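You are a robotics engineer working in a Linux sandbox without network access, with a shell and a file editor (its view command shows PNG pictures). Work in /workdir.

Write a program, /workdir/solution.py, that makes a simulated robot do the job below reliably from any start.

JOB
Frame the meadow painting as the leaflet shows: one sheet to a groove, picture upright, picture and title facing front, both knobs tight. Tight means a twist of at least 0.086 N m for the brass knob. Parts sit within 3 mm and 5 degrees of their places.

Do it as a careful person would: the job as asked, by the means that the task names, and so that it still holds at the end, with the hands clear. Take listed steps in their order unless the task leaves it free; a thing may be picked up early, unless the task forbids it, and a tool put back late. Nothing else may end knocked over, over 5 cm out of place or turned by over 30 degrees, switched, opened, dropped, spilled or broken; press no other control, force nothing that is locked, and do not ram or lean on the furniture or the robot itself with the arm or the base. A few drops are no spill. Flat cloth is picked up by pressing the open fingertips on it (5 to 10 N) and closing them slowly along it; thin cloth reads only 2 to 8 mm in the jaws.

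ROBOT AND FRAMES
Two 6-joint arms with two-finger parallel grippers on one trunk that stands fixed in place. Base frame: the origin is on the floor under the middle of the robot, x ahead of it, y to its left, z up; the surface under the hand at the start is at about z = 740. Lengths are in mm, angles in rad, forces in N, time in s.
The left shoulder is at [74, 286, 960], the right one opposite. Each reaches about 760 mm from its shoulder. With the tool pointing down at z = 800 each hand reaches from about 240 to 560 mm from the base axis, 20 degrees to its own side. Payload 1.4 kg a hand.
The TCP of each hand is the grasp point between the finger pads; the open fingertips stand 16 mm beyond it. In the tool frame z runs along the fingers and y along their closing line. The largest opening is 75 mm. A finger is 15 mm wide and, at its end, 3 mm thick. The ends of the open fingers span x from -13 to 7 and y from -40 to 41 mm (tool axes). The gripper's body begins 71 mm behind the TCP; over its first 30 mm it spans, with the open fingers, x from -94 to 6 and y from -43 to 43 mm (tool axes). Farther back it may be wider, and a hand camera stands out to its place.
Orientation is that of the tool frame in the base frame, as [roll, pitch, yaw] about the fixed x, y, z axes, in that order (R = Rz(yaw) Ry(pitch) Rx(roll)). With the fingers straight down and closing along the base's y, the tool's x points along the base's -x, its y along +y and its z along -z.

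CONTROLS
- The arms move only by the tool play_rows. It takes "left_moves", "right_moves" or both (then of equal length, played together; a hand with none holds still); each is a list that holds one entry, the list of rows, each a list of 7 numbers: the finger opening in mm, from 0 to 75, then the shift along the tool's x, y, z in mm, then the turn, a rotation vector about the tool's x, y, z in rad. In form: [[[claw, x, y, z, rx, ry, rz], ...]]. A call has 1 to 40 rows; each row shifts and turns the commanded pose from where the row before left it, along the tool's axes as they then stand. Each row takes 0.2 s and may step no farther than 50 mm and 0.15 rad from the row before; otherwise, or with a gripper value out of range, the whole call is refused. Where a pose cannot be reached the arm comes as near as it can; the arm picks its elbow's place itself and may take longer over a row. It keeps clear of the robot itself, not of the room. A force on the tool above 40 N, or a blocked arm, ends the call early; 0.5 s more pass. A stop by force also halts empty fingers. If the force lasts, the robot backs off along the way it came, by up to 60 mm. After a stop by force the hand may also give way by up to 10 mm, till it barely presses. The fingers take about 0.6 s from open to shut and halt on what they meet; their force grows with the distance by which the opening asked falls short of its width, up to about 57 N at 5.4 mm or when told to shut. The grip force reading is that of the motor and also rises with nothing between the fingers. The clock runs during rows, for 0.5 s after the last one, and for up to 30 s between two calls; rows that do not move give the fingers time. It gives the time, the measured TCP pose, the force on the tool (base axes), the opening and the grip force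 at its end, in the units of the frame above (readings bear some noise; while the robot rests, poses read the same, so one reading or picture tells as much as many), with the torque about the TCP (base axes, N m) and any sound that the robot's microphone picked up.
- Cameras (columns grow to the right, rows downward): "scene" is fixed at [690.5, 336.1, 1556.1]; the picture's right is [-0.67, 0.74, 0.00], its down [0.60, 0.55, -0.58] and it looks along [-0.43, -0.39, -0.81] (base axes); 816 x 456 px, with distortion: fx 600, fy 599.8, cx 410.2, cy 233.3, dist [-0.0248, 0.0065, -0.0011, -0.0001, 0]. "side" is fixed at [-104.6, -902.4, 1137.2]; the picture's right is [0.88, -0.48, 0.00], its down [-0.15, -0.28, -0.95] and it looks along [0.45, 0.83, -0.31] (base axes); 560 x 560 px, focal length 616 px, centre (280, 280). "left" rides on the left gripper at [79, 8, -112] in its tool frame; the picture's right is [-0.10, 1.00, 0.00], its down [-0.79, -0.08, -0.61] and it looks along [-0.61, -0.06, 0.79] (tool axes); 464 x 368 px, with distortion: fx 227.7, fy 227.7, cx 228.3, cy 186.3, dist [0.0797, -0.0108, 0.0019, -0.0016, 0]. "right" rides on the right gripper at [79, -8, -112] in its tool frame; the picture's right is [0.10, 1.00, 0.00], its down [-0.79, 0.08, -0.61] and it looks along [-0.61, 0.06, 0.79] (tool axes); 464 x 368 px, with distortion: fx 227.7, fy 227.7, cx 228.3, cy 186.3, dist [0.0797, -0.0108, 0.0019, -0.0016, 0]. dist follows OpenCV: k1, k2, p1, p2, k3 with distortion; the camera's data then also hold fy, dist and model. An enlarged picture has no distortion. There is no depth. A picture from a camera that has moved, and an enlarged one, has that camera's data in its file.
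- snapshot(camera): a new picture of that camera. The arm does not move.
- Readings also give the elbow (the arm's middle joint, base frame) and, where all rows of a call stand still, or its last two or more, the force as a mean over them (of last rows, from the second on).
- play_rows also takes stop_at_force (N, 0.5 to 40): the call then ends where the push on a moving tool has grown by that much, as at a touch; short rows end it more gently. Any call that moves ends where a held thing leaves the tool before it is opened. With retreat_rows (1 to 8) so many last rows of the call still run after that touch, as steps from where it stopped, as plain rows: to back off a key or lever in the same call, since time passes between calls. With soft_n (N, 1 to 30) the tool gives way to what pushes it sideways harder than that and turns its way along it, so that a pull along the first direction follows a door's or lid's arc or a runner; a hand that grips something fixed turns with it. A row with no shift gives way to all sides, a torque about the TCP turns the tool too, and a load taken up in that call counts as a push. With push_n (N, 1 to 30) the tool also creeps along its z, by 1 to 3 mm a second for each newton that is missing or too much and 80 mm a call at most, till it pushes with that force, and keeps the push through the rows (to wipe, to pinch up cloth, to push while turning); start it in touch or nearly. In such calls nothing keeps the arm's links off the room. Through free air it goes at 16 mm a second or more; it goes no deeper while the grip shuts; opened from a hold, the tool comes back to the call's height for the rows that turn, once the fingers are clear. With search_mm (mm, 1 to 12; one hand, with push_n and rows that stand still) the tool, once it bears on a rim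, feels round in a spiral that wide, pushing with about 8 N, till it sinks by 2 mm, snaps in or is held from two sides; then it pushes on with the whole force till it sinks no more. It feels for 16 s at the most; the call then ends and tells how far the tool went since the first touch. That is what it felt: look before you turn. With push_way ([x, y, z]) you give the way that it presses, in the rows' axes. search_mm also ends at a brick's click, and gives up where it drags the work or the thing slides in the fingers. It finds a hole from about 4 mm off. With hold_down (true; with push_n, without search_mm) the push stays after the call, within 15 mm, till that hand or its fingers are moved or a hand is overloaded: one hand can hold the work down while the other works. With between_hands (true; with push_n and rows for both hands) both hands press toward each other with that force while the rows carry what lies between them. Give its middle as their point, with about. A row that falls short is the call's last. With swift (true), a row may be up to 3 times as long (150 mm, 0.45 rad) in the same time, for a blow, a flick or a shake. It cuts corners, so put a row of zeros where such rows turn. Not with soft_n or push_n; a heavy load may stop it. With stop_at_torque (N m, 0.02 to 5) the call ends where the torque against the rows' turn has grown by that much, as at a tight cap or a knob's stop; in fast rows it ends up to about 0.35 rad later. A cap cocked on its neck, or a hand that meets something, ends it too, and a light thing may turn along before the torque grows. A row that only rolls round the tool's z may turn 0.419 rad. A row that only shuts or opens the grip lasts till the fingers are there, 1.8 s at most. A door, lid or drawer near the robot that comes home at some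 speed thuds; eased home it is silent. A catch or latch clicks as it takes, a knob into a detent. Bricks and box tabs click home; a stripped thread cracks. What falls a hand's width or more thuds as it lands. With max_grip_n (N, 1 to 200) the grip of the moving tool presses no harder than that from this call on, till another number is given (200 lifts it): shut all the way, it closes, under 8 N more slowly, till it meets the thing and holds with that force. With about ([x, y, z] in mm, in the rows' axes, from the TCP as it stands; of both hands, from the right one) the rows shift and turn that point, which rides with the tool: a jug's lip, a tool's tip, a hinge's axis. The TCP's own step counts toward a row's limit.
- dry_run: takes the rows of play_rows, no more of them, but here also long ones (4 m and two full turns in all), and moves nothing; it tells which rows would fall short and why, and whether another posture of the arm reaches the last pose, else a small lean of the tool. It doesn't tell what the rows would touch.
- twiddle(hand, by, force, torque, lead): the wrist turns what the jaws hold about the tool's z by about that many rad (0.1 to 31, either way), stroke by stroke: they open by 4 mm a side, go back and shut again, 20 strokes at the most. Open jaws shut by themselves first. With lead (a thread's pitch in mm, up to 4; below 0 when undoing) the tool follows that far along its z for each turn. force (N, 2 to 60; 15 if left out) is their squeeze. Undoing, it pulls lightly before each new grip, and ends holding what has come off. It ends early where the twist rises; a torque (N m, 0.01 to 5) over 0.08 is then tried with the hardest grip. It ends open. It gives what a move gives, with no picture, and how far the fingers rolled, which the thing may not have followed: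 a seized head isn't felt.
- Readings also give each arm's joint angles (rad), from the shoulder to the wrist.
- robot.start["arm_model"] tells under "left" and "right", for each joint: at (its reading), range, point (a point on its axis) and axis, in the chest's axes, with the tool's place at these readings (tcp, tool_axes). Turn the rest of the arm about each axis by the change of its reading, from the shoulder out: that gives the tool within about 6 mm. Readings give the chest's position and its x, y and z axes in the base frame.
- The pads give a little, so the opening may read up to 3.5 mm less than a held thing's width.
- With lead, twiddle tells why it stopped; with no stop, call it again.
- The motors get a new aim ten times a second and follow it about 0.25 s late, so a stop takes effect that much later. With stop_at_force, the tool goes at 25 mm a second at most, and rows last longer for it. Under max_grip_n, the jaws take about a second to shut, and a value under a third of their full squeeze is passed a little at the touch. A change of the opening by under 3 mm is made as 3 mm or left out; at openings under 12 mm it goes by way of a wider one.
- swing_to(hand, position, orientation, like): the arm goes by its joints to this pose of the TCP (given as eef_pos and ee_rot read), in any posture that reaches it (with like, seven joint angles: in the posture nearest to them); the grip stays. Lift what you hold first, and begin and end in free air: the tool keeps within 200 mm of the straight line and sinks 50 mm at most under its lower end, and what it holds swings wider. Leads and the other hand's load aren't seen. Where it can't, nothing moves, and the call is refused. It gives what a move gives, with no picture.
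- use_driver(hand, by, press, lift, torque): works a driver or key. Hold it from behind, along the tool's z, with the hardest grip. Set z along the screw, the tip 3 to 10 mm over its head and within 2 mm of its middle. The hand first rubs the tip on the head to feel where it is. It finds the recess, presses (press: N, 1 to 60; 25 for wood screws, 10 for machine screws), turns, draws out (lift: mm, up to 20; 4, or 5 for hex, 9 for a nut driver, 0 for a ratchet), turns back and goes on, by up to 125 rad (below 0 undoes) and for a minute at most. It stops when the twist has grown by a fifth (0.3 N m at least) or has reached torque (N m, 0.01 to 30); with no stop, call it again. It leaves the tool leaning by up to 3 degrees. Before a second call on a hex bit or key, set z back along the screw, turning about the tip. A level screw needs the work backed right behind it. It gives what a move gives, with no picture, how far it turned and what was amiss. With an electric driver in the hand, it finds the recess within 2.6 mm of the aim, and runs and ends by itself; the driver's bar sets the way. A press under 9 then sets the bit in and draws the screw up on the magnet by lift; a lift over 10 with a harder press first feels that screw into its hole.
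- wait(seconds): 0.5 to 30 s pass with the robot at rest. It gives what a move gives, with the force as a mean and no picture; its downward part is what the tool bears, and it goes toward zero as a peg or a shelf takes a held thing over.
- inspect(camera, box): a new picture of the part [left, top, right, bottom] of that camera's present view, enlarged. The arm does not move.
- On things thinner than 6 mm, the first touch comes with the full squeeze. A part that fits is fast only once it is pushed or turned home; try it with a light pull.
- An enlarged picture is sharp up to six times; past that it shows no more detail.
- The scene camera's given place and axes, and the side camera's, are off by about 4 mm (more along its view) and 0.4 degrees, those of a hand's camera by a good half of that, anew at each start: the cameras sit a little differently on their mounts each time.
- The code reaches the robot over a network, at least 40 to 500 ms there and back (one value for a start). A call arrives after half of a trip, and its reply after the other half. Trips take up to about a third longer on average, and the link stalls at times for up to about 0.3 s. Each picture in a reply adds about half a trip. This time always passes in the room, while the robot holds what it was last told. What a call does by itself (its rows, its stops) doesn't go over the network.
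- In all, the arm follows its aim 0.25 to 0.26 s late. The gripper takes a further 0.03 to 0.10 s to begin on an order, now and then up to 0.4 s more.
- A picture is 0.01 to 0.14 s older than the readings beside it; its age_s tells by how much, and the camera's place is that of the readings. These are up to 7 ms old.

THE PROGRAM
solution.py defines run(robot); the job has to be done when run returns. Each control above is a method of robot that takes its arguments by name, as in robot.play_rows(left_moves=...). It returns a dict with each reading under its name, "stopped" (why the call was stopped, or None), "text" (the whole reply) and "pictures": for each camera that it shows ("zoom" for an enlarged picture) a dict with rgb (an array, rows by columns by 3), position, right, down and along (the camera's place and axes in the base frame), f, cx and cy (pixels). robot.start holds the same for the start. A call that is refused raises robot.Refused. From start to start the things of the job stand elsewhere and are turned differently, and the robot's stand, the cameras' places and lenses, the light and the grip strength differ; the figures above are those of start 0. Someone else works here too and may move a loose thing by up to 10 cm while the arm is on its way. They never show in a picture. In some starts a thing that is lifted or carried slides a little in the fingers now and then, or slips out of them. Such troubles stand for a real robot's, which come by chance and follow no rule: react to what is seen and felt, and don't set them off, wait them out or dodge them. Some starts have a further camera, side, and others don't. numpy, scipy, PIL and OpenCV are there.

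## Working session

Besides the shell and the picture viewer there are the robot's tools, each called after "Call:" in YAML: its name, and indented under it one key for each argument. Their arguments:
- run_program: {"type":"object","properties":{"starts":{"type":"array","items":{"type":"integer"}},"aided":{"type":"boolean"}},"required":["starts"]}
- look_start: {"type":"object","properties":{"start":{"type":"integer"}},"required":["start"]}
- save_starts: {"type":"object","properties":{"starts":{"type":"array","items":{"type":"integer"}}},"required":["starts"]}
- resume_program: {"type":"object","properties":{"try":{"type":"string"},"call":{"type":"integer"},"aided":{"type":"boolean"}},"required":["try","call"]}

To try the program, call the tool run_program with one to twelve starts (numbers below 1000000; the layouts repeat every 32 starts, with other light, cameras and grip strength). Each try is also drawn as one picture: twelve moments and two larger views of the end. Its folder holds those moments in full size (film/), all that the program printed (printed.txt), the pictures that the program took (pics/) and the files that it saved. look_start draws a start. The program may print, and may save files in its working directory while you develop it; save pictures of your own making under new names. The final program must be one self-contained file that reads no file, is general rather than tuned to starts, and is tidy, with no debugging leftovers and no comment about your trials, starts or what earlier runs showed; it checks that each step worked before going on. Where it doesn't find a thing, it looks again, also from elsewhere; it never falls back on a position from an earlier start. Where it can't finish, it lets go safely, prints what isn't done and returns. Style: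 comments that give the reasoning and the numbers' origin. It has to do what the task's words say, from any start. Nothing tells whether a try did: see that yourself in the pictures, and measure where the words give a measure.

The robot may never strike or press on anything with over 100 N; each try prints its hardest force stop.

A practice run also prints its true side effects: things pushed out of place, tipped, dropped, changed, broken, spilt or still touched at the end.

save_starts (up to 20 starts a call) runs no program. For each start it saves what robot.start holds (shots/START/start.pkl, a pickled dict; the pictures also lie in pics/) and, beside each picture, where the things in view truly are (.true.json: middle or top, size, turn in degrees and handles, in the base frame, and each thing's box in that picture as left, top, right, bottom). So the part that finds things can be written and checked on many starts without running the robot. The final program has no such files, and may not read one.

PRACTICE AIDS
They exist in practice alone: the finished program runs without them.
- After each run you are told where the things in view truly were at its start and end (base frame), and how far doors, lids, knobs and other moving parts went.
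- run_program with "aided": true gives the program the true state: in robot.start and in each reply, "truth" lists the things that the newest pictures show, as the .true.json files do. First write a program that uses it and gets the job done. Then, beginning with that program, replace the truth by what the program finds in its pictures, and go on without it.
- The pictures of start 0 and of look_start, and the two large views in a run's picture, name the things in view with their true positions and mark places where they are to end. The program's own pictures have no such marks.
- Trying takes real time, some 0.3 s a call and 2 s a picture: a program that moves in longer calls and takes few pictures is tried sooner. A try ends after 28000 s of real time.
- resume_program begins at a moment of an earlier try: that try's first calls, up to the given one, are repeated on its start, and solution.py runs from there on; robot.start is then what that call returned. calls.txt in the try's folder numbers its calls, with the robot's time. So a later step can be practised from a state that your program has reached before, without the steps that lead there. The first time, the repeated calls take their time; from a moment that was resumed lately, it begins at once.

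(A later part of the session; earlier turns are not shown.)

```bash
cd /workdir; cat dev/src/f_bench.py dev/src/d_kin.py
```

```text
# ---------------------------------------------------------------------------
# What is known of the bench, and planning on it
# ---------------------------------------------------------------------------

BACK_OFF = 32.0  # the hand comes to a part, and leaves it, by this far along its fingers
LIFT = 32.0  # enough to draw any part out of its slot
GOOD = 0.45  # an ease from which on a move has all the room that it needs
BEADS = {name: shape.beads() for name, shape in SHAPES.items()}


class Trouble(Exception):
    """A step did not go as planned."""


class Bench:
    """Each thing's pose is kept in the frame of its holder: the table (None), another thing or a hand."""

    def __init__(self, start):
        self.arms = {hand: Arm(start, hand) for hand in HANDS}
        self.poses, self.holder = {}, {}
        self.lost = set(SHAPES) - set(STORED)  # the things that are not yet, or no longer, known to be at their poses
        self.random = np.random.default_rng(0)

    @property
    def margin(self):
        """The distance to keep from everything on the way: enough to pass over a part that lies somewhere unknown."""
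        return 35.0 if self.lost else 12.0

    def known(self):
        """The things that have a pose and are not in a hand."""
        return [name for name in self.holder if self.chain(name)[0] in self.holder]

    def chain(self, name):
        return [] if name is None else self.chain(self.holder.get(name)) + [name]

    def pose(self, name):
        first, *rest = self.chain(name)
        return (self.arms[first].pose() if first in HANDS else self.poses[first]) @ place(self.poses, rest)

    def put(self, name, pose, holder=None):
        self.poses[name], self.holder[name] = rigid(pose), holder

    def things(self, holder):
        return [name for name in self.holder if self.holder[name] == holder]

    def other(self, arm):
        return self.arms[HANDS[arm.hand == HANDS[0]]]

    # Keeping clear -----------------------------------------------------------

    def tool_balls(self, arm):
        """The balls of the hand and of what it holds."""
        balls = [hand_balls(arm.opening)]
        for name in self.things(arm.hand):
            balls.append(np.c_[carry(self.poses[name], BEADS[name]), np.zeros(len(BEADS[name]))])
        return np.concatenate(balls)

    def company(self, arm, postures=None):
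        """The balls of an arm as it stands and will soon stand, or at these postures, for the other arm to keep off."""
        middles, radii = arm.balls(np.array([arm.joints, *arm.ahead]) if postures is None else postures, self.tool_balls(arm))
        return middles.reshape(-1, 3), np.tile(radii, len(middles))

    def clearance(self, arm, joints, tool_balls, ignore=(), company=None):
        """For each posture, the least distance from the things, from the arm's own links and from the company."""
        if len(joints) > 150:  # in portions, to spare memory
            return np.concatenate([self.clearance(arm, part, tool_balls, ignore, company)
                                   for part in np.array_split(joints, len(joints) // 100 + 1)])
        middles, radii = arm.balls(joints, tool_balls)
        outer, tool = slice(6, None), slice(len(arm.limbs), None)  # the first six balls stay high above the bench
        gaps = [SURROUNDINGS.gap(middles[:, outer]) - radii[outer]]
        for name in self.known():
            if name not in ignore:
                gaps.append(SHAPES[name].gap(carry(inv(self.pose(name)), middles[:, outer])) - radii[outer])
        gaps += [np.linalg.norm(middles[:, tool] - middles[:, k, None], axis=2) - radii[tool] - radii[k] for k in range(6)]
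        if company is not None:
            gaps.append(between(middles, *company) - radii)
        return np.min([gap.min(axis=1) for gap in gaps], axis=0)

    def path(self, arm, goal):
        """Postures from the present one to the goal, with free straight ways between them: a lazy road map."""
        balls, company = self.tool_balls(arm), self.company(self.other(arm))
        ends = np.array([arm.joints, goal])
        tight = self.clearance(arm, ends, balls, company=company)
        if not tight[1] > -1:
            return None

        def free(a, b):
            way = np.linspace(a, b, int(np.linalg.norm((a - b) * LEVERS) / 10) + 3)
            # At its ends the way is closer to things than the margin, and has to draw away from them.
            need = np.minimum((tight - 1.5 + 0.12 * cdist(way * LEVERS, ends * LEVERS)).min(axis=1), self.margin)
            return all((self.clearance(arm, way[k::3], balls, company=company) > need[k::3]).all() for k in (1, 0, 2))

        if free(*ends):
            return ends
        for count in (150, 400, 1000):
            nodes = np.r_[ends, self.stops(arm, ends, count)]
            nodes = nodes[np.r_[True, True, self.clearance(arm, nodes[2:], balls, company=company) > self.margin]]
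            # The power makes short, likely free edges cheaper than long ones.
            lengths, known = cdist(nodes * LEVERS, nodes * LEVERS) ** 1.4, set()
            for _ in range(count):
                before = dijkstra(lengths, indices=0, return_predecessors=True)[1]
                if before[1] < 0:
                    break
                route = [1]
                while route[0] != 0:
                    route.insert(0, before[route[0]])
                for a, b in zip(route, route[1:]):
                    if (a, b) not in known and not free(nodes[a], nodes[b]):
                        lengths[a, b] = lengths[b, a] = 0
                        break
                    known.add((a, b))
                else:
                    for k in range(len(route) - 2, 0, -1):
                        if free(nodes[route[k - 1]], nodes[route[k + 1]]):
                            del route[k]
                    return nodes[route]
        return None

    def stops(self, arm, ends, count):
        """Postures to pass through: some above and beside the ends, some scattered about the line between them."""
        near = frame(np.tile(np.eye(3), (count, 1, 1)), self.random.normal((0, 0, 50), 40, (count, 3)))
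        near = arm.solve(near @ arm.pose(ends)[self.random.integers(2, size=count)])
        wide = ends[0] + self.random.random((2 * count, 1)) * (ends[1] - ends[0])
        wide += self.random.normal(0, 0.45, wide.shape) * self.random.random((2 * count, 1))
        stops = np.r_[near[:count // 3], wide]
        return stops[arm.room(stops) > 0.05][:count]

    # Choosing holds ----------------------------------------------------------

    def ease(self, arm, name, way, grasps):
        """How well each grasp does for a part that goes this way: 1 with room to spare, below 0 not at all.

        At the way's last pose the hand also has to come or leave along its fingers.
        """
        steps = [pose @ grasps.tools for pose in way]
        steps += [steps[-1] @ shift(z=-BACK_OFF * part) for part in (0.5, 1)]
        joints = arm.solve(np.concatenate(steps)).reshape(len(steps), -1, 6)
        ease = np.minimum(arm.room(joints).min(axis=0) / 0.2 - 0.15, 1)
        for width in np.unique(grasps.widths[ease > 0]):
            pick = (ease > 0) & (grasps.widths == width)
            gap = self.clearance(arm, joints[:, pick].reshape(-1, 6), hand_balls(open_width(name, width)), [name])
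            # Fingertips come within two or three millimetres of a top or a neighbour in most holds.
            ease[pick] = np.minimum(ease[pick], 0.5 + gap.reshape(len(steps), -1).min(axis=0) / 2)
        return ease

    def taking(self, arm, name, pose=None, grasps=None):
        pose = self.pose(name) if pose is None else pose
        return self.ease(arm, name, [shift(z=LIFT) @ pose, pose], grasps or GRASPS[name])

    def fitting(self, arm, name, grasps=None):
        """Ease of each grasp (columns) for putting the part in its place by each of its ways (rows)."""
        grasps = grasps or GRASPS[name]
        return np.array([np.where(grasps.fits, self.ease(arm, name, self.pose("foot") @ way, grasps), -1) for way in ways(name)])

    def stroke(self, name):
        """The longest clockwise turn of a knob on its stud: its length in degrees, the arm, the grasp at its start."""
        best, seat = (0, None, None), self.pose("foot") @ SEATS[name]
        for arm, hold in itertools.product(self.arms.values(), STROKE_HOLDS):
            turned = Grasps(frame(rot(np.arange(0, -360, -10)[:, None] * DEG * Z)) @ hold.tools, *np.tile([hold.widths, [0], [1]], 36))
            free = self.ease(arm, name, [shift(z=THREAD) @ seat, shift(z=1.5) @ seat], turned) > 0.3
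            joints = arm.solve(seat @ turned.tools)
            linked = free & np.roll(free, -1) & (np.abs(joints - np.roll(joints, -1, axis=0)).max(axis=1) < 0.5)
            runs = [np.argmin(np.r_[np.roll(linked, -k), False]) for k in range(36)]
            # The holds come with the most upright first; past half a turn, a longer stroke is no reason to lean more.
            best = max(best, (min(10 * max(runs), 180), arm, turned[np.argmax(runs)]), key=lambda plan: plan[0])
        return best

    def best_hold(self, name, pose=None):
        """Ease, arm and grasp with which one hand takes the part and puts it in its place."""
        return self.choose(GRASPS[name], {arm: np.minimum(self.taking(arm, name, pose), self.fitting(arm, name).max(axis=0))
                                          for arm in self.arms.values()})

    def choose(self, grasps, eases):
        arm = max(eases, key=lambda arm: merit(eases[arm], grasps).max())
        best = merit(eases[arm], grasps).argmax()
        return eases[arm][best], arm, grasps[best]

    def meeting(self, name, giver, holds, eases, gap=8.0, relay=False):
        """Plan a hand-over from one of these holds: its ease, the hold, the other hand's grasp, the part's pose.

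        In a relay the other hand only keeps the part till the first one takes it back with a better grasp.
        """
        taker, grasps, best = self.other(giver), (RELAYS if relay else GRASPS)[name], (-1, None, None, None)
        fitting = np.full(len(grasps.tools), self.fitting(giver, name).max()) if relay else self.fitting(taker, name).max(axis=0)
        # The best pairs are much alike; some chance in the order brings different ones to the fore.
        pairs = np.add.outer(merit(eases, holds), merit(fitting, grasps))
        pairs += self.random.normal(0, 0.04, pairs.shape)
        order = zip(*np.unravel_index(np.argsort(-pairs, axis=None), pairs.shape))
        apart_enough = ((a, b) for a, b in order if min(eases[a], fitting[b]) > 0 and hands_gap(name, holds[a], grasps[b]) > gap)
        for a, b in itertools.islice(apart_enough, 30):
            if min(eases[a], fitting[b]) > best[0]:
                ease, pose = self.mid_air(name, giver, holds[a], grasps[b])
                best = max(best, (min(ease, eases[a], fitting[b]), holds[a], grasps[b], pose), key=lambda plan: plan[0])
            if best[0] > GOOD:
                break
        return best

    def mid_air(self, name, giver, hold, grasp, count=2000):
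        """Ease and pose of a place for the part, between the arms and above the things, where both holds are in reach."""
        taker, middle = self.other(giver), (hold.tools[0, :3, 3] + grasp.tools[0, :3, 3]) / 2
        low, high = (270, -130, 960), (450, 130, 1130)
        turns, spots = Rotation.random(count, random_state=self.random).as_matrix(), self.random.uniform(low, high, (count, 3))
        for scatter in (0.25, 0.12, None):
            poses = frame(turns, spots - turns @ middle)
            joints = [np.array([arm.solve(poses @ held.tools[0] @ shift(z=-back)) for back in (0, BACK_OFF)])
                      for arm, held in ((giver, hold), (taker, grasp))]
            room = np.minimum(giver.room(joints[0]), taker.room(joints[1])).min(axis=0)
            if scatter is None or np.sort(room)[-15] > 0.2:
                break
            best = np.repeat(np.argsort(-room)[:40], count // 40)
            turns = rot(self.random.normal(0, scatter, (count, 3))) @ turns[best]
            spots = np.clip(spots[best] + self.random.normal(0, 150 * scatter, (count, 3)), low, high)
        beads = np.c_[carry(inv(hold.tools[0]), BEADS[name]), np.zeros(len(BEADS[name]))]
        wide = [hand_balls(open_width(name, held.widths[0])) for held in (hold, grasp)]
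        for k in np.argsort(-room)[np.arange(25) ** 2 // 3 + np.arange(25)]:
            if room[k] < 0.05:
                break
            limbs, radii = giver.balls(joints[0][:1, k], wide[0][:0])
            theirs, sizes = taker.balls(joints[1][:1, k], wide[1][:0])
            gaps = [self.clearance(giver, joints[0][:, k], np.r_[wide[0], beads], [name], (theirs[0], sizes)),
                    self.clearance(taker, joints[1][:, k], wide[1], [name], (limbs[0], radii))]
            if np.min(gaps) > 20:
                return room[k] / 0.2 - 0.15, poses[k]
        return -1, None

    def stopover(self, name, arm, holds, eases):
        """Plan to stand the part somewhere so that it can be taken anew: ease, the hold, the part's pose."""
        known = [carry(self.pose(base), SHAPES[base].corners)[:, :2] for base in ("foot", "board", "rack")]
        # Only the table round these three is known to be there.
        rim, best, later = ConvexHull(np.concatenate(known)).equations, (-1, None, None), self.finished(name)
        spots = self.random.uniform(self.pose("foot")[:2, 3] - 400, self.pose("foot")[:2, 3] + 400, (1200, 2))
        spots = [(x, y, TABLE_Z) for x, y in spots[(spots @ rim[:, :2].T + rim[:, 2]).max(axis=1) < 35]]
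        spots += [tuple(spot) for spot in carry(self.pose("board"), BOARD_SPOTS)] * 10
        for x, y, z in self.random.permutation(spots):
            pose = level(x, y, z + (DEPTHS[name] if name in SLOTS else 0), self.random.uniform(-180, 180))
            beads = carry(shift(z=12) @ pose, BEADS[name])
            if min(SHAPES[thing].gap(carry(inv(self.pose(thing)), beads)).min() for thing in self.known() if thing != name) < 10:
                continue
            setting = np.minimum(eases, self.taking(arm, name, pose, holds))
            pick = merit(setting, holds).argmax()
            if setting[pick] > max(best[0], 0):
                best = max(best, (min(setting[pick], later.best_hold(name, pose)[0]), holds[pick], pose), key=lambda plan: plan[0])
                if best[0] > GOOD:
                    break
        return best

    def finished(self, name):
        """The bench as it will be when it is this part's turn."""
        later = copy.copy(self)
        later.poses, later.holder = dict(self.poses), dict(self.holder)
        for part in itertools.takewhile(name.__ne__, SEATS):
            later.put(part, SEATS[part], "foot")
        return later

    def first_hold(self, name):
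        """Ease, arm and grasp to take a part with: straight to its place if that is easy, else by way of a change of grip."""
        plans = [self.best_hold(name)]
        taking = {arm: self.taking(arm, name) for arm in self.arms.values()}
        changes = [self.meeting, functools.partial(self.meeting, relay=True) if name in RELAYS else self.stopover]
        for change in changes[name in SMALL:]:
            for arm in sorted(taking, key=lambda arm: -taking[arm].max()):
                if max(plan[0] for plan in plans) < GOOD and taking[arm].max() > 0:
                    ease, hold = change(name, arm, GRASPS[name], taking[arm])[:2]
                    # A change of grip is a risk of its own.
                    plans.append((ease - 0.15 * (ease < GOOD), arm, hold))
        return max(plans, key=lambda plan: plan[0])

    # Choosing where to look from ---------------------------------------------

    def lookouts(self, arm, target, distances, count=5000):
        """Free postures, with the camera's pose, at which the target shows above the fingers in the picture."""
        draw = self.random.uniform
        up, around = np.arcsin(draw(0.3, 1, count)), draw(0, 2 * np.pi, count)
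        sight = -np.c_[np.cos(up) * np.cos(around), np.cos(up) * np.sin(around), np.sin(up)]
        ray = unit(np.c_[draw(-0.3, 0.3, count), draw(-0.45, -0.25, count), np.ones(count)])
        onto = unit(np.cross(ray, sight)) * np.arccos((ray * sight).sum(axis=1))[:, None]
        eyes = target - sight * draw(*distances, (count, 1))
        cameras = frame(rot(sight * draw(-np.pi, np.pi, (count, 1))) @ rot(onto), eyes)
        joints = arm.solve(cameras @ inv(arm.camera()))
        keep = arm.room(joints) > 0.08
        gaps = self.clearance(arm, joints[keep], self.tool_balls(arm), company=self.company(self.other(arm)))
        keep[keep] = gaps > self.margin + 8
        return joints[keep], cameras[keep]


def between(points, middles, radii):
    """Distance of each point from the nearest of these balls."""
    gaps = np.full(points.shape[:-1], np.inf)
    for size in np.unique(np.ceil(radii / 3)):
        pick = np.ceil(radii / 3) == size
        gaps = np.minimum(gaps, cKDTree(middles[pick]).query(points, distance_upper_bound=200)[0] - radii[pick].max())
    return gaps


def merit(eases, grasps):
    return np.minimum(eases, 0.7) - 0.12 * grasps.costs - 10 * (eases <= 0)


def hands_gap(name, hold, grasp):
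    """Distance between two hands on one part, also while one of them comes or leaves with its fingers open."""
    balls = [hand_balls(open_width(name, held.widths[0])) for held in (hold, grasp)]
    gaps = []
    for backs in ((0, 0), (0, BACK_OFF), (BACK_OFF, 0)):
        a, b = (carry(held.tools[0] @ shift(z=-back), its[:, :3]) for held, back, its in zip((hold, grasp), backs, balls))
        gaps.append((cdist(a, b) - balls[0][:, 3:] - balls[1][:, 3]).min())
        if gaps[-1] < 0:
            break
    return min(gaps)


# ---------------------------------------------------------------------------
# The arms: where the readings put a hand, and where it truly is
# ---------------------------------------------------------------------------

HANDS = ["left", "right"]
JOINTS = [0, 1, 3, 4, 5, 6]  # the readings list seven joints; the third is a dummy
LEVERS = np.array([450, 450, 350, 220, 180, 120])  # mm that the hand sweeps for a radian of each joint
MASSES = np.array([0, 1.3, 1.0, 0.45, 0.4, 0.8])  # kg of each link; only the pattern of the sag rests on them

# What parts the true hand from its readings, as typical value and spread. The rows: the joints' zero (rad), their
# sag (rad per N m), their play (rad), the place of the arm's base, and the place of the camera on the hand.
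FLAWS = np.array([np.zeros(6), np.array([0, 0.04, 0.04, 0.3, 0.5, 0]) * DEG,
                  np.array([0, 0, 0, 0.18, 0.15, 0.1]) * DEG, [0, 0, 0, 0, -0.9 * DEG, 0], np.zeros(6)])
FLAW_SPREAD = np.array([np.array([1, 1, 1, 2.3, 2.3, 2.5]) * DEG, np.array([0, 0.03, 0.05, 0.12, 0.4, 0]) * DEG,
                        np.array([0, 0, 0, 0.05, 0.1, 0.1]) * DEG, np.diag(spread((8, 4, 3), (0.3, 0.5, 0.1))),
                        np.diag(spread((2, 2, 3.5), 0.25))])


def wrap(angle):
    return (angle + np.pi) % (2 * np.pi) - np.pi


@functools.lru_cache(maxsize=None)
def hand_balls(opening):
    """Balls (x, y, z, radius) that fill the hand; the radii hold a margin that grows away from the fingertips."""
    balls = []
    for z in (14.5, 10, 5, 0, -6, -13, -21, -30, -40, -51, -63):
        far, thick = (np.interp(-z, -FINGER[:, 0], FINGER[:, k]) for k in (1, 2))
        half = thick / 2
        for x in np.linspace(6 - half, far + half, int((6 - far) / (thick + 5)) + 2):
            balls += [(x, side * (opening / 2 + half), z, half + 0.8 + (14.5 - z) / 25) for side in (-1, 1)]
    balls += [(x, y, -78.5, 21) for x in (-82, -57, -32, -7) for y in (-29, -10, 10, 29)] + [(-84, 0, -100, 21)]
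    balls += [(-44, 0, z, 36) for z in (-110, -140, -170)] + [(x, 0, -122, 17) for x in (0, 22, 44, 66)]
    return np.array(balls + [(88, y, -125, 25) for y in (-10, 10)])


class Arm:
    """A turret, three joints in one upright plane, and a yaw and a roll joint whose axes meet."""

    def __init__(self, start, hand):
        model = start["arm_model"][hand]
        chest = frame(np.array(start["chest axes"]).T, start["chest position"])
        self.hand = hand
        self.at, self.range = np.array(model["at"])[JOINTS], np.array(model["range"])[JOINTS]
        self.points = carry(chest, np.array(model["point"])[JOINTS])
        self.axes = unit(np.array(model["axis"])[JOINTS] @ chest[:3, :3].T)
        self.tool = chest @ frame(Rotation.from_matrix(np.array(model["tool_axes"]).T).as_matrix(), model["tcp"])
        self.outward = np.cross(self.axes[1], Z)
        self.wrist = self.points[5] + self.axes[5] * ((self.points[4] - self.points[5]) @ self.axes[5])
        self.screws = frame(np.cross(np.eye(3), self.axes[:, None]), np.cross(self.points, self.axes))
        self.screws[:, 3, 3] = 0
        self.weights = np.r_[(self.points[:4] + self.points[1:5]) / 2, carry(self.tool, [(-44, 0, -166), (-30, 0, -90)])]
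        # Balls that fill the links: number of the link, middle, radius.
        yaw_motor = self.points[4] + 15 * unit(self.points[4] - self.wrist)
        self.limbs = ([(k, self.points[k] + part * (self.points[k + 1] - self.points[k]), 55)
                       for k in (1, 2) for part in (0, 0.25, 0.5, 0.75)] + [(2, self.points[3], 48), (3, yaw_motor, 48)])
        self.flaws = FLAWS
        self.slack = np.eye(4)  # what the last picture showed of the true pose beyond the flaws
        self.aim = self.reading(start)  # the commanded pose, from which the rows count
        self.joints = self.goal = self.inverse(self.aim)[0]  # as read and as last asked for
        self.trim = np.zeros(3)  # added to the command, against the joints' softness and friction
        self.trail = []  # the poses by which the hand came from free air to where it is
        self.ahead = []  # the postures that it is about to pass
        self.eye = inv(self.aim) @ Lens(start["pictures"][hand]).pose
        self.claw = self.opening = min(75, round(start[hand + "_gripper_width"]))  # as commanded and as read

    def reading(self, reply):
        return frame(Rotation.from_euler("xyz", reply[self.hand + "_ee_rot"]).as_matrix(), reply[self.hand + "_eef_pos"])

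    def links(self, joints):
        """How each link has moved from the model's own posture."""
        angle = (joints - self.at)[..., None, None]
        links = np.eye(4) + np.sin(angle) * self.screws + (1 - np.cos(angle)) * (self.screws @ self.screws)
        for k in range(1, 6):
            links[..., k, :, :] = links[..., k - 1, :, :] @ links[..., k, :, :]
        return links

    def forward(self, joints):
        """The tool's pose as it would be read."""
        return self.links(joints)[..., 5, :, :] @ self.tool

    def inverse(self, poses):
        """Joint angles (elbow up) for a stack of poses as read; NaN where a pose is out of reach."""
        moved = np.reshape(poses, (-1, 4, 4)) @ inv(self.tool)
        base, normal, yaw, roll = self.points[0], self.axes[1], self.axes[4], self.axes[5]
        wrist = moved[:, :3, :3] @ self.wrist + moved[:, :3, 3] - base
        swing = np.arctan2(wrist @ normal, wrist @ self.outward)
        back = rot(-swing[:, None] * Z)
        rest = back @ moved[:, :3, :3]

        def flat(vector):  # in the arm's plane, a joint's turn is a product of complex numbers
            return vector @ Z + 1j * (vector @ self.outward)

        straight = np.cross(yaw, normal) * np.sign(np.cross(yaw, normal) @ roll)
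        aside = np.cross(yaw, straight)
        lean_out = np.arcsin(np.clip(rest @ roll @ aside, -1, 1)) - np.arcsin(roll @ aside)
        pitch = np.angle(flat(rest @ roll) / flat(straight))
        upper, lower, palm = (flat(b - a) for a, b in zip(self.points[1:4], [*self.points[2:4], self.wrist]))
        reach = flat(np.einsum("nij,nj->ni", back, wrist)) - flat(self.points[1] - base) - palm * np.exp(1j * pitch)
        cosine = (np.abs(reach) ** 2 - abs(upper) ** 2 - abs(lower) ** 2) / (2 * abs(upper) * abs(lower))
        elbow = np.arccos(np.where(np.abs(cosine) < 1, cosine, np.nan)) - np.angle(lower / upper)
        shoulder = wrap(np.angle(reach) - np.angle(upper + lower * np.exp(1j * np.nan_to_num(elbow))))
        rest = rotvec(rot(-lean_out[:, None] * yaw) @ rot(-pitch[:, None] * normal) @ rest)
        turns = np.c_[swing * np.sign(self.axes[0, 2]), shoulder, elbow, pitch - shoulder - elbow, lean_out,
                      rest @ roll]
        middle = self.range.mean(axis=1)
        return middle + wrap(self.at + turns - middle)

    def room(self, joints):
        """How far (rad) the joints are from their nearest end; below 0 if past it or out of reach."""
        # A straight elbow and a wrist yawed all the way are singular, so these ends count as nearer.
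        low, high = self.range[:, 0] + (0, 0, 0.45, 0, 0.15, 0), self.range[:, 1] - (0, 0, 0, 0, 0.15, 0)
        return np.nan_to_num(np.minimum(joints - low, high - joints).min(axis=-1), nan=-1.0)

    def bend(self, joints, flaws):
        """By how much the true joints differ from their readings."""
        links = self.links(joints)
        points, weights = (np.einsum("...kij,kj->...ki", links[..., :3, :3], p) + links[..., :3, 3]
                           for p in (self.points, self.weights))
        axes = np.einsum("...kij,kj->...ki", links[..., :3, :3], self.axes)
        beyond = np.triu(np.ones((6, 6))) * MASSES
        moments = (beyond @ weights - beyond.sum(axis=1)[:, None] * points) / 1000
        torque = (np.cross(moments, -9.81 * Z) * axes).sum(axis=-1)
        return flaws[0] + flaws[1] * torque + flaws[2] * np.tanh(torque / 0.15)

    def stand(self, flaws):
        base = shift(*self.points[0])
        return base @ twist(flaws[3]) @ inv(base)

    def model(self, joints, flaws):
        """The tool's true pose, if the arm has these flaws."""
        return self.stand(flaws) @ self.forward(joints + self.bend(joints, flaws))

    def pose(self, joints=None):
        return self.slack @ self.model(self.joints if joints is None else joints, self.flaws)

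    def camera(self):
        """The camera's true pose in the tool's frame."""
        return self.eye @ twist(self.flaws[4])

    def solve(self, poses):
        """The joint readings at which the tool truly has these poses."""
        bent = self.inverse(inv(self.slack @ self.stand(self.flaws)) @ poses)
        joints = bent - self.bend(bent, self.flaws)
        return bent - self.bend(joints, self.flaws)

    def balls(self, joints, tool_balls):
        """Middles, for each posture, and radii of the balls on the links and on the tool."""
        links = self.stand(self.flaws) @ self.links(joints + self.bend(joints, self.flaws))
        limbs = np.stack([links[:, k, :3, :3] @ middle + links[:, k, :3, 3] for k, middle, _ in self.limbs], axis=1)
        middles = np.concatenate([limbs, carry(self.slack @ links[:, 5] @ self.tool, tool_balls[:, :3])], axis=1)
        return middles, np.r_[[radius for _, _, radius in self.limbs], tool_balls[:, 3]]
```

```bash
cd /workdir; cat dev/src/c_vision.py; cat dev/hooks.py
```

```text
# ---------------------------------------------------------------------------
# Seeing: the edges of the shapes are fitted to the edges in the pictures
# ---------------------------------------------------------------------------

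EDGE_FLOOR = 1.6  # tone per pixel; the wood's grain stays under it
EDGE_TRUST = 0.5  # weight of an edge point; neighbours share their errors, so it counts as 1.4 pixels of noise
CREASE = 0.4  # an edge within a body's outline has its own colour on both sides, so it is faint and counts less
BINS = 12  # edges are sorted by direction


class Lens:
    """A camera without distortion, and its pose."""

    def __init__(self, data):
        # OpenCV counts from the middle of the first pixel, the cameras from its corner.
        self.f, self.middle = data["f"], np.array([data["cx"], data["cy"]]) - 0.5
        self.size, axes = np.array(data["rgb"].shape[1::-1]), np.c_[data["right"], data["down"], data["along"]]
        self.pose = frame(Rotation.from_matrix(axes).as_matrix(), data["position"])

    def at(self, pose):
        moved = copy.copy(self)
        moved.pose = pose
        return moved

    def pixels(self, points):
        """Where points show that are given in the camera's frame."""
        return self.middle + self.f * points[..., :2] / np.maximum(points[..., 2:], 1.0)

    def shows(self, points):
        pixels = self.pixels(points)
        return np.all((pixels >= 3) & (pixels <= self.size - 4), axis=-1) & (points[..., 2] > 0)


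class Picture(Lens):
    """One picture, freed of distortion."""

    def __init__(self, data):
        super().__init__(data)
        self.rgb = np.ascontiguousarray(data["rgb"])
        if "dist" in data:
            def matrix(fy):
                return np.array([[self.f, 0, self.middle[0]], [0, fy, self.middle[1]], [0, 0, 1]])
            maps = cv2.initUndistortRectifyMap(matrix(data["fy"]), np.asarray(data["dist"], float), None,
                                               matrix(self.f), self.rgb.shape[1::-1], cv2.CV_32FC1)
            self.rgb = cv2.remap(self.rgb, *maps, cv2.INTER_CUBIC, borderMode=cv2.BORDER_REPLICATE)
        # The root of the brightness gives edges in the shade the same weight as those in the light.
        self.tone = cv2.GaussianBlur(np.sqrt(self.rgb.astype(np.float32) * 255), (0, 0), 0.8)
        self.explained = np.zeros(self.rgb.shape[:2], np.uint8)  # where edges do not count in a search

    def sample(self, pixels):
        pixels = pixels.astype(np.float32)
        return cv2.remap(self.tone, pixels[..., 0], pixels[..., 1], cv2.INTER_LINEAR, borderMode=cv2.BORDER_REPLICATE)

    def distances(self):
        """For each direction of the normal, every pixel's distance from the next such edge; 255 outside."""
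        smooth = cv2.GaussianBlur(self.tone, (0, 0), 0.7)
        gx, gy = (cv2.Sobel(smooth, cv2.CV_32F, *d) for d in ((1, 0), (0, 1)))
        xx, yy, xy = (gx * gx).sum(2), (gy * gy).sum(2), (gx * gy).sum(2)
        angle = 0.5 * np.arctan2(2 * xy, xx - yy)
        strength = np.sqrt(xx + yy) / 8
        floor = max(EDGE_FLOOR, 2.5 * float(np.median(strength)))
        dx, dy = ((strength * f(angle) * 50).astype(np.int16) for f in (np.cos, np.sin))
        found = cv2.Canny(dx, dy, floor * 50, floor * 100, L2gradient=True) > 255 * self.explained
        maps = []
        for k in range(BINS):
            alike = found & (np.cos(2 * (angle - k * np.pi / BINS)) > np.cos(2 * 16 * DEG))
            faint, firm = (np.minimum(cv2.distanceTransform((~edges).astype(np.uint8), cv2.DIST_L2, 3), 254)
                           for edges in (alike, alike & (strength > 4 * floor)))
            # Faint lines are common and prove little, so even a hit on one counts as 1.3 pixels off.
            maps.append(np.pad(np.minimum(np.hypot(faint, 1.3), firm), 1, constant_values=255))
        return np.array(maps, np.float32)

    def nearness(self, u, v, angles, width):
        """1 for a pixel on an edge with a normal at that angle, a half if it is `width` off."""
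        u, v = (np.clip(w + 1.5, 0, size + 1).astype(int) for w, size in zip((u, v), self.size))
        far = self.distances[np.round(angles / np.pi * BINS).astype(int) % BINS, v, u]
        # A point that has left the picture speaks neither for nor against.
        return np.where(far == 255, 0.2, 1 / (1 + (far / width) ** 2))


def place(poses, chain):
    """A chain is a list of poses and names of poses, each given in the frame of the one before."""
    pose = np.eye(4)
    for link in chain:
        pose = pose @ (poses[link] if isinstance(link, str) else link)
    return pose


class View:
    """A picture, the chain of its camera, the bodies to fit (name: shape, chain) and those that only hide."""

    def __init__(self, picture, camera, bodies, screens=()):
        self.picture, self.camera, self.bodies, self.screens = picture, camera, bodies, list(screens)

    def trace(self, poses, spacing):
        """Pick points on all edges that this view should show."""
        picture, camera = self.picture, place(poses, self.camera)
        blockers = [(shape, inv(place(poses, chain)) @ camera, grow)
                    for group, grow in ((self.bodies.values(), -0.15), (self.screens, 0.6)) for shape, chain in group]
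        seen, normals, bodies = [], [], []
        for k, (shape, to_body, _) in enumerate(blockers[:len(self.bodies)]):
            ends = carry(inv(to_body), shape.outline(to_body[:3, 3]))
            ends = ends[ends[..., 2].min(axis=1) > 15]
            way = np.diff(picture.pixels(ends), axis=1)[:, 0]
            length = np.linalg.norm(way, axis=1)
            counts = np.where(length < 1.5, 0, np.clip(np.round(length / spacing), 1, 400)).astype(int)
            index = np.repeat(np.arange(len(ends)), counts)
            part = ((np.arange(len(index)) - (counts.cumsum() - counts)[index] + 0.5) / counts[index])[:, None]
            # Spaced evenly in the picture, not along the edge.
            part = part * ends[index, 0, 2:] / (part * ends[index, 0, 2:] + (1 - part) * ends[index, 1, 2:])
            seen.append(ends[index, 0] * (1 - part) + ends[index, 1] * part)
            normals.append(unit(way[index])[:, ::-1] * (1, -1))
            bodies.append(np.full(len(index), k))
        seen, normals, bodies = map(np.concatenate, (seen, normals, bodies))
        clear = picture.shows(seen)
        for blocker, to_body, grow in blockers:
            clear[clear] = ~blocker.hides(carry(to_body, seen[clear]), to_body[:3, 3], grow)
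        self.seen, self.normals, bodies = seen[clear], normals[clear], bodies[clear]
        self.names, self.weights, self.points = np.array(list(self.bodies))[bodies], np.ones(len(bodies)), {}
        for k, (name, (shape, to_body, _)) in enumerate(zip(self.bodies, blockers)):
            own, aside = self.seen[bodies == k], 0.4 * np.pad(self.normals[bodies == k], ((0, 0), (0, 1)))
            within = [shape.hides(carry(to_body, 1.5 * (own + side * aside)), to_body[:3, 3], 0) for side in (-1, 1)]
            self.points[name], self.weights[bodies == k] = carry(to_body, own), np.where(within[0] & within[1], CREASE, 1)

    def project(self, poses):
        to_camera = inv(place(poses, self.camera))
        return self.picture.pixels(np.concatenate(
            [carry(to_camera @ place(poses, chain), self.points[name]) for name, (_, chain) in self.bodies.items()]))

    def match(self, reach):
        """Offset along the normal from each traced point to the most fitting edge, and that edge's worth."""
        if not len(self.seen):
            return np.zeros(0), np.zeros(0)
        steps = np.arange(-2 * reach - 2, 2 * reach + 2.1, 0.5)
        across = self.picture.pixels(self.seen)[:, None] + steps[:, None] * self.normals[:, None]
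        along = self.normals[:, None, ::-1] * (1, -1)
        tone = np.mean([self.picture.sample(across + t * along) for t in (-2, -1, 0, 1, 2)], axis=0)
        slope = np.linalg.norm(tone[:, 2:] - tone[:, :-2], axis=2)
        before, at, after = slope[:, :-2], slope[:, 1:-1], slope[:, 2:]
        steps = steps[2:-2]
        worth = at ** 2 / (at ** 2 + (2 * EDGE_FLOOR) ** 2)
        score = np.where((at >= before) & (at > after), worth * at ** 0.25, 0) * np.exp(-0.5 * (steps / reach) ** 2)
        row, best = np.arange(len(score)), score.argmax(axis=1)
        bend = np.minimum(before - 2 * at + after, -1e-6)[row, best]
        offset = steps[best] + 0.5 * np.clip(0.5 * (before - after)[row, best] / bend, -1, 1)
        return offset, np.where(score[row, best] > 0, worth[row, best], 0)

    def insight(self, poses, name, spots, found=False):
        """For each spot, what this view tells of how one body lies to the others there, as an inverse covariance.

        That is by the edges that should show, or only by those that are `found` in the picture.
        """
        self.trace(poses, 4)
        # An edge fixes a body across the plane through itself and the eye; 10 mm of it do so to 0.4 mm.
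        camera, weights = place(poses, self.camera), self.weights * 4 * self.seen[:, 2] / self.picture.f * 0.6
        planes = unit(np.c_[self.normals, -(self.normals * self.seen[:, :2]).sum(axis=1) / self.seen[:, 2]]) @ camera[:3, :3].T
        if found:
            weights = weights * lies_on(*self.match(1.2))
        weights = weights * np.exp(-0.5 * (cdist(spots, carry(camera, self.seen)) / 28) ** 2)
        doubts = [np.linalg.inv(np.einsum("sn,ni,nj->sij", weights * pick, planes, planes) + 1e-4 * np.eye(3))
                  for pick in (self.names == name, self.names != name)]
        return np.linalg.inv(sum(doubts) + 0.25 ** 2 * np.eye(3))  # the shapes are true to about 0.25 mm


def lies_on(offset, worth):
    return (np.abs(offset) < 1.0) & (worth > 0.3)


class Fit:
    """Finds the free poses at which the views' bodies lie on the pictures' edges.

    `free` gives for each such pose the square root of its covariance, so that
    the unknowns z count in standard deviations and |z|^2 is their prior.
    """

    def __init__(self, poses, free, views):
        self.prior, self.views = poses, views
        self.free = {name: root[:, np.abs(root).any(axis=0)] for name, root in free.items()}
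        ends = np.cumsum([0] + [root.shape[1] for root in self.free.values()])
        self.slots = {name: slice(a, b) for name, a, b in zip(self.free, ends, ends[1:])}
        self.z = np.zeros(ends[-1])
        self.covariance = np.eye(ends[-1])
        self.bodies = list(dict.fromkeys(name for view in views for name in view.bodies))
        self.count, self.total = dict.fromkeys(self.bodies, 0), dict.fromkeys(self.bodies, 0)  # points found and sought

    def __getitem__(self, name):
        return self.prior[name] @ twist(self.free[name] @ self.z[self.slots[name]]) if name in self.free else self.prior[name]

    def poses(self):
        return {name: self[name] for name in self.prior}

    def rates(self, view, spacing):
        """Trace a view; how the pixels of its points move with z."""
        poses = self.poses()
        view.trace(poses, spacing)
        pixels = view.project(poses)
        rates = np.zeros((len(pixels), 2, len(self.z)))
        links = {link for chain in (view.camera, *(chain for _, chain in view.bodies.values()))
                 for link in chain if isinstance(link, str)}
        for name in links & set(self.free):
            for k, column in enumerate(self.free[name].T, self.slots[name].start):
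                rates[..., k] = (view.project({**poses, name: poses[name] @ twist(1e-3 * column)}) - pixels) / 1e-3
        return rates

    def search(self, views, names, samples=3000):
        """Anneal a swarm of guesses for these bodies, from the doubt that is left down to about two pixels."""
        random, root, voters = np.random.default_rng(0), np.linalg.cholesky(self.covariance), []
        for view in views:
            rates = self.rates(view, 5) @ root
            # A small body gets as many votes as a large one.
            shares = sum((view.names == name) / max(view.weights[view.names == name].sum(), 1) for name in names)
            pick = random.random(len(rates)) < view.weights * shares * 300 / len(names) / len(views)
            voters.append((view.picture, view.picture.pixels(view.seen[pick]), np.arctan2(*view.normals[pick].T[::-1]), rates[pick]))
        rates = np.concatenate([rates for *_, rates in voters])
        if len(rates) < 6:
            return
        _, sizes, modes = np.linalg.svd(rates.reshape(-1, len(self.z)) / np.sqrt(len(rates)), full_matrices=False)
        # Only the ways of moving that show in these pictures are tried.
        sizes, modes = sizes[:max(1, np.sum(sizes > 0.2))], modes[:max(1, np.sum(sizes > 0.2))]

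        def scores(swarm, width):
            near = [picture.nearness(*(pixels[:, k] + swarm @ (modes @ moves[:, k].T) for k in (0, 1)), angles, width)
                    for picture, pixels, angles, moves in voters]
            return np.concatenate(near, axis=1).mean(axis=1) - 0.004 * (swarm ** 2).sum(axis=1)

        swarm = 1.2 * random.standard_normal((3 * samples, len(sizes))) * (np.arange(3 * samples) > 0)[:, None]
        width = max(2.0, sizes[0] / 7)
        for left in range(int(np.log(width / 1.5) / np.log(1.45)) + 2, -1, -1):
            ranked = swarm[np.argsort(-scores(swarm, width))]
            # Guesses that are nearly alike count once, so that rival solutions stay alive.
            cells = np.round(ranked[:samples // 2] * sizes / (2 * width))
            best = ranked[np.sort(np.unique(cells, axis=0, return_index=True)[1])[:8 + 8 * left]]
            stride = np.minimum(0.6, width / np.maximum(sizes, 1e-6))
            noise = random.standard_normal((samples, len(sizes))) * stride * random.uniform(0.2, 1.2, (samples, 1))
            swarm = np.r_[best, best[random.integers(len(best), size=samples)] + noise]
            width = max(1.5, width / 1.45)
        self.z = self.z + root @ (best[0] @ modes)

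    def refine(self, views, names, reaches=(3, 2, 1.5, 1.2)):
        """Robust Gauss-Newton steps on the distances from these bodies' points to the nearest edges."""
        for reach in reaches:
            rate = np.concatenate([np.einsum("nkd,nk->nd", self.rates(view, 6), view.normals) for view in views])
            offset, worth = np.concatenate([view.match(reach) for view in views], axis=1)
            bodies, step = np.concatenate([view.names for view in views]), np.zeros(len(self.z))
            trust = EDGE_TRUST * worth * np.concatenate([view.weights for view in views]) * np.isin(bodies, names)
            for _ in range(6):
                weight = trust / (1 + ((offset - rate @ step) / (0.5 * reach)) ** 2) ** 2
                information = np.eye(len(step)) + rate.T @ (rate * weight[:, None])
                step = np.linalg.solve(information, rate.T @ (weight * offset) - self.z)
            self.z = self.z + step
        self.covariance = np.linalg.inv(information)
        for name in names:
            self.count[name] = int(lies_on(offset - rate @ step, worth)[bodies == name].sum())
            self.total[name] = int((bodies == name).sum())
        return self

    def solve(self, last=None):
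        """Take in the views one by one. The body `last` is only sought after that, in all of them at once."""
        first = [name for name in self.bodies if name != last]
        for k, view in enumerate(self.views if first else ()):
            self.search([view], first)
            if last or view is not self.views[-1]:
                self.refine(self.views[:k + 1], first, (3, 1.5))
        if last:
            self.search(self.views, [last])
        return self.refine(self.views, self.bodies)

    def support(self, *names):
        """The share of these bodies' edge points that were found."""
        return sum(self.count[name] for name in names) / max(1, sum(self.total[name] for name in names))

    def score(self):
        """Each body earns up to 60 for the share of its edges that were found."""
        return sum(self.support(name) * min(count, 60) for name, count in self.count.items()) - 0.1 * self.z @ self.z

    def sees(self, *names):
        """Whether bodies are there. On floor boards, up to six in ten of a small one's points find some edge by chance."""
        return sum(self.count[name] for name in names) >= 15 and self.support(*names) > (0.55 if names[0] in FAINT else 0.7)

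    def misses(self, *names, share=0.45):
        """Whether bodies should show and do not."""
        return sum(self.total[name] for name in names) >= 15 and self.support(*names) < share

    def root(self, name):
        """Square root of the covariance that is left for a free pose."""
        slot = self.slots[name]
        return self.free[name] @ np.linalg.cholesky(self.covariance[slot, slot])
# dev logging by wrapping methods
import builtins
_LOG=[None,0,0]
def log(*a):
    if _LOG[0] is None: _LOG[0]=open('trace.txt','w')
    builtins.print(*[f'{x:.2f}' if isinstance(x,float) else vec(x) if isinstance(x,np.ndarray) else x for x in a],file=_LOG[0],flush=True)
def save_fit(fit,tag):
    _LOG[1]+=1;cv2.imwrite(f'L{_LOG[1]:03d}.jpg',fit_image(fit,tag)[...,::-1],[1,85])
    log(f'  L{_LOG[1]:03d}',tag,show(fit))
def hook(cls,name,before=None,after=None):
    if not hasattr(cls,name): return
    old=getattr(cls,name)
    def new(self,*a,**k):
        if before: before(self,*a,**k)
        r=old(self,*a,**k)
        if after: after(self,r,*a,**k)
        return r
    setattr(cls,name,new)
def brief(x): return x.hand if isinstance(x,Arm) else x if isinstance(x,(str,int,float)) else ('tool'+vec(six(x.tools[0]).round().astype(int)) if isinstance(x,Grasps) and len(x.tools)==1 else '')
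_TR={};_NOW={}
TNAME={'foot':'frame foot','board':'frame parts board','rack':'sheet rack','leaflet':'frame leaflet',**dict.fromkeys(POSTS,'frame upright'),**dict.fromkeys(KNOBS,'brass knob')}
TMID={'foot':(0,0,-11),'bottom rail':(0,0,5),'top rail':(0,0,10),'title block':(0,0,4),**dict.fromkeys(POSTS,(0,3,84.5)),**dict.fromkeys(KNOBS,(0,0,10.8)),**dict.fromkeys(SHEETS,(0,0,74))}
def _truth(ts):
    for t in ts:
        old=_TR.setdefault(t['name'],[]);c=np.array(t['centre'])
        if old and min(np.linalg.norm(c-o) for o in old)>3 and t['name'] in('frame foot','sheet rack','frame parts board','frame leaflet'): log('  MOVED',t['name'],c,t['yaw'],t['tilt'],f'c{_LOG[2]}')
        if not old or min(np.linalg.norm(c-o) for o in old)>3: old.append(c)
    for n in {t['name'] for t in ts}:
        new=[t for t in ts if t['name']==n]
        _NOW[n]=new+[t for t in _NOW.get(n,[]) if n in('frame upright','brass knob') and len(new)<2 and np.linalg.norm(np.subtract(t['centre'],new[0]['centre']))>30][:1]
def truth_of(W,name):
    c=carry(W.pose(name),TMID.get(name,(SHAPES[name].corners.min(0)+SHAPES[name].corners.max(0))/2));ts=_NOW.get(TNAME.get(name,name))
    return c,ts and min(ts,key=lambda t:np.linalg.norm(c-t['centre']))
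def truth_err(W,name,base='foot'):
    (c,t),(c0,t0)=truth_of(W,name),truth_of(W,base)
    if not(t and t0): return ''
    return f"err{vec(((c-t['centre'])-(c0-t0['centre']))@W.pose('foot')[:3,:3])} tilt{lean(W.pose(name)):.0f}/{t['tilt']}"
class Counter:
    def __init__(s,r): s._r=r;s.start=r.start;s.Refused=r.Refused
    def __getattr__(s,n):
        f=getattr(s._r,n)
        def g(*a,**k):
            _LOG[2]+=1;r=f(*a,**k)
            if r.get('stopped'): log('  STOP',r['stopped'])
            for key in r:
                if 'sound' in key or 'hear' in key: log('  SOUND',r[key])
            if any(w in r.get('text','') for w in('thud','click','crack')): log('  SOUND',r['text'][-120:].replace('\n',' '))
            _truth(r.get('truth') or [])
            return r
        return g
_view=Worker.view
def _view2(s,camera,lens,names,eye=None):
    v=_view(s,camera,lens,names,eye);v.how=(camera,list(names),eye,{h:(a.joints,a.slack) for h,a in s.arms.items()});return v
Worker.view=_view2
def _match(s,fit,views,doubts):
    save_fit(fit,'+'.join(v.how[0][:2] for v in views))
    pics=[dict(how=v.how,png=cv2.imencode('.png',v.picture.rgb)[1],f=v.picture.f,middle=v.picture.middle,pose=v.picture.pose) for v in views]
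    pickle.dump((get_state(s),doubts,pics,_NOW),open(f'L{_LOG[1]:03d}.pkl','wb'))
hook(Worker,'match',after=_match)
hook(Worker,'settle',after=lambda s,r,arm,pose,tol,point=(0,0,0),run_up=(),rounds=0:log('  settle',tol,carry(pose,point)-carry(arm.pose(),point),'trim',arm.trim,f'c{_LOG[2]}'))
hook(Worker,'sight',after=lambda s,r,arm,*a:log('  sight',arm.hand,*[f"{x[2]}{vec(six(inv(arm.pose()@arm.camera())@s.pose(x[2])@x[3]))}" for x in r]))
def _flaws(s,r,*a):
    for a in s.arms.values(): log('flaws',a.hand,a.flaws[0]/DEG,a.flaws[3,:3],a.flaws[3,3:]/DEG,a.flaws[4,:3])
    log('bases',*[six(s.pose(n))[[0,1,5]] for n in('foot','board','rack')])
hook(Worker,'survey',after=_flaws)
for _n in ('take','hand_over','set_down','fit_part','insert','thread','let_go','park','screw','draw_foot','locate','withdraw','retreat','fetch_early','press','tighten','finish'):
    hook(Fitter,_n,before=(lambda n:lambda s,*a,**k:log(n,*[brief(x) for x in (*a,*k.values())],f'c{_LOG[2]}'))(_n))
hook(Bench,'path',after=lambda s,r,arm,goal:r is None and log('  nopath',arm.hand,s.clearance(arm,np.array([arm.joints,goal]),s.tool_balls(arm),company=s.company(s.other(arm)))))
def _at(s,name):
    T=inv(s.site(name)@SEATS[name])@s.pose(name)
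    return six(T@(FLIP if name.endswith('rail') and abs(heading(T))>90 else np.eye(4)))
hook(Fitter,'measure',after=lambda s,r,arm,name:log('    at',sh(name),_at(s,name),truth_err(s,name),f'c{_LOG[2]}'))
hook(Fitter,'check',after=lambda s,r,name:log('    sits',sh(name),_at(s,name),truth_err(s,name),f'c{_LOG[2]}'))
hook(Fitter,'lag',after=lambda s,r,arm,*a:log('  lag',float(r),arm.pose()[:3,3]-arm.pose(arm.goal)[:3,3],s.reply[arm.hand+'_contact_force']))
hook(Fitter,'close_on',after=lambda s,r,arm,name,g:log('  width',s.reply[arm.hand+'_gripper_width'],'of',g.widths[0],s.reply[arm.hand+'_grip_force'],six(s.poses[name]@g.tools[0])))
def load_state(robot,blob):
    import base64,zlib
    ds=[pickle.loads(zlib.decompress(base64.b64decode(b))) for b in blob]
    d,n=min(ds,key=lambda e:sum(np.abs(np.array(robot.start[h+'_joint angles'])[JOINTS]-e[0]['arms'][h]['joints']).sum() for h in HANDS));_LOG[2]=n
    W=set_state(d,robot)
    if 'lenses' not in d:
        W.lenses={}
        for c in('scene','side','left','right'):
            try: W.lenses[c]=Lens(robot.snapshot(camera=c)['pictures'][c])
            except robot.Refused: pass
        W.fixed=[c for c in W.lenses if c not in HANDS];W.overview()
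    return W
def save_state(W,tag):
    pickle.dump((get_state(W),_LOG[2]),open(f'state_{_LOG[2]}.pkl','wb'));log('STATE',tag,'call',_LOG[2],f'cpu{time.process_time():.0f}')
hook(Fitter,'knob_gap',after=lambda s,r,arm,name:log('    gap',float(r),truth_err(s,name,'top rail')))
hook(Fitter,'above',after=lambda s,r,*a:log('  above',float(r)))
def _tq(s,r,arm,*a,**k):
    if arm.claw==0 and not s.things(arm.hand) and abs(arm.opening-17)<4: log('    tq',s.reply[arm.hand+'_grip_force'],s.reply[arm.hand+'_ft_torque'][2])
hook(Worker,'glide',after=_tq)
hook(Fitter,'bring',before=lambda s,name:save_state(s,name))
def _err(s,name):
    c,t=truth_of(s,name);P=s.pose(name)
    return f"{c.round()} h{heading(P):.0f} lean{lean(P):.0f} truth {t and (t['centre'],t['yaw']+90,t['tilt'])}"
hook(Seeker,'confirm',after=lambda s,r,name,pose:log('  confirm',name,r,six(pose.astype(float)).round(),'->',_err(s,name),s.holder[name],f'c{_LOG[2]}'))
hook(Seeker,'suspects',after=lambda s,r,name,middle,ov:r and log('  suspects',middle[:2].round(),*[f"{l:.2f}@{p[0,3]:.0f},{p[1,3]:.0f}" for l,p in r[:3]]))
hook(Worker,'survey',before=lambda s:[log('scan',n,_err(s,n)) for n in LARGE])
_solve=Fit.solve
def _solve2(self,*a):
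    f=_solve(self,*a)
    if sys._getframe(1).f_code.co_name=='confirm':
        n=next(iter(f.free));_CF.append(f);log('    rival',f"{f.count[n]}/{f.support(n):.2f} s{f.score():.1f}",six(f[n]).round())
    return f
Fit.solve=_solve2;_CF=[]
def _cf(s,r,name,pose):
    if _CF: f=max([f for f in _CF if f.views[0].picture is _CF[-1].views[0].picture],key=Fit.score);save_fit(f,'confirm');_CF.clear()
hook(Seeker,'confirm',after=_cf)
def print(*a): log('TROUBLE' if str(a[0]).startswith('Trouble') else 'PRINT',*a,f'c{_LOG[2]}')
Fitter.persist.__kwdefaults__['tries']=5
_run=run
def run(robot):
    import traceback,builtins
    R=Counter(robot);_truth(robot.start.get('truth') or [])
    try:
        if 'STATE' in globals() and robot.start['time_s']>1: dev_resume(load_state(R,STATE))
        else: dev_main(R)
    except Exception as e: log('FAILED',*traceback.format_exc().split('\n')[-9:]);builtins.print('crash',repr(e)[:150])
    log('END',f'c{_LOG[2]}',f'cpu{time.process_time():.0f}')
def dev_main(R): _run(R)
def dev_resume(W):
    for name in SEATS:
        if W.holder[name]!='foot' or name in KNOBS and W.poses[name][2,3]>TOP_Z+1: W.persist(W.bring,name)
    for a in W.arms.values(): W.finish(a)
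    print(W.undone())
```

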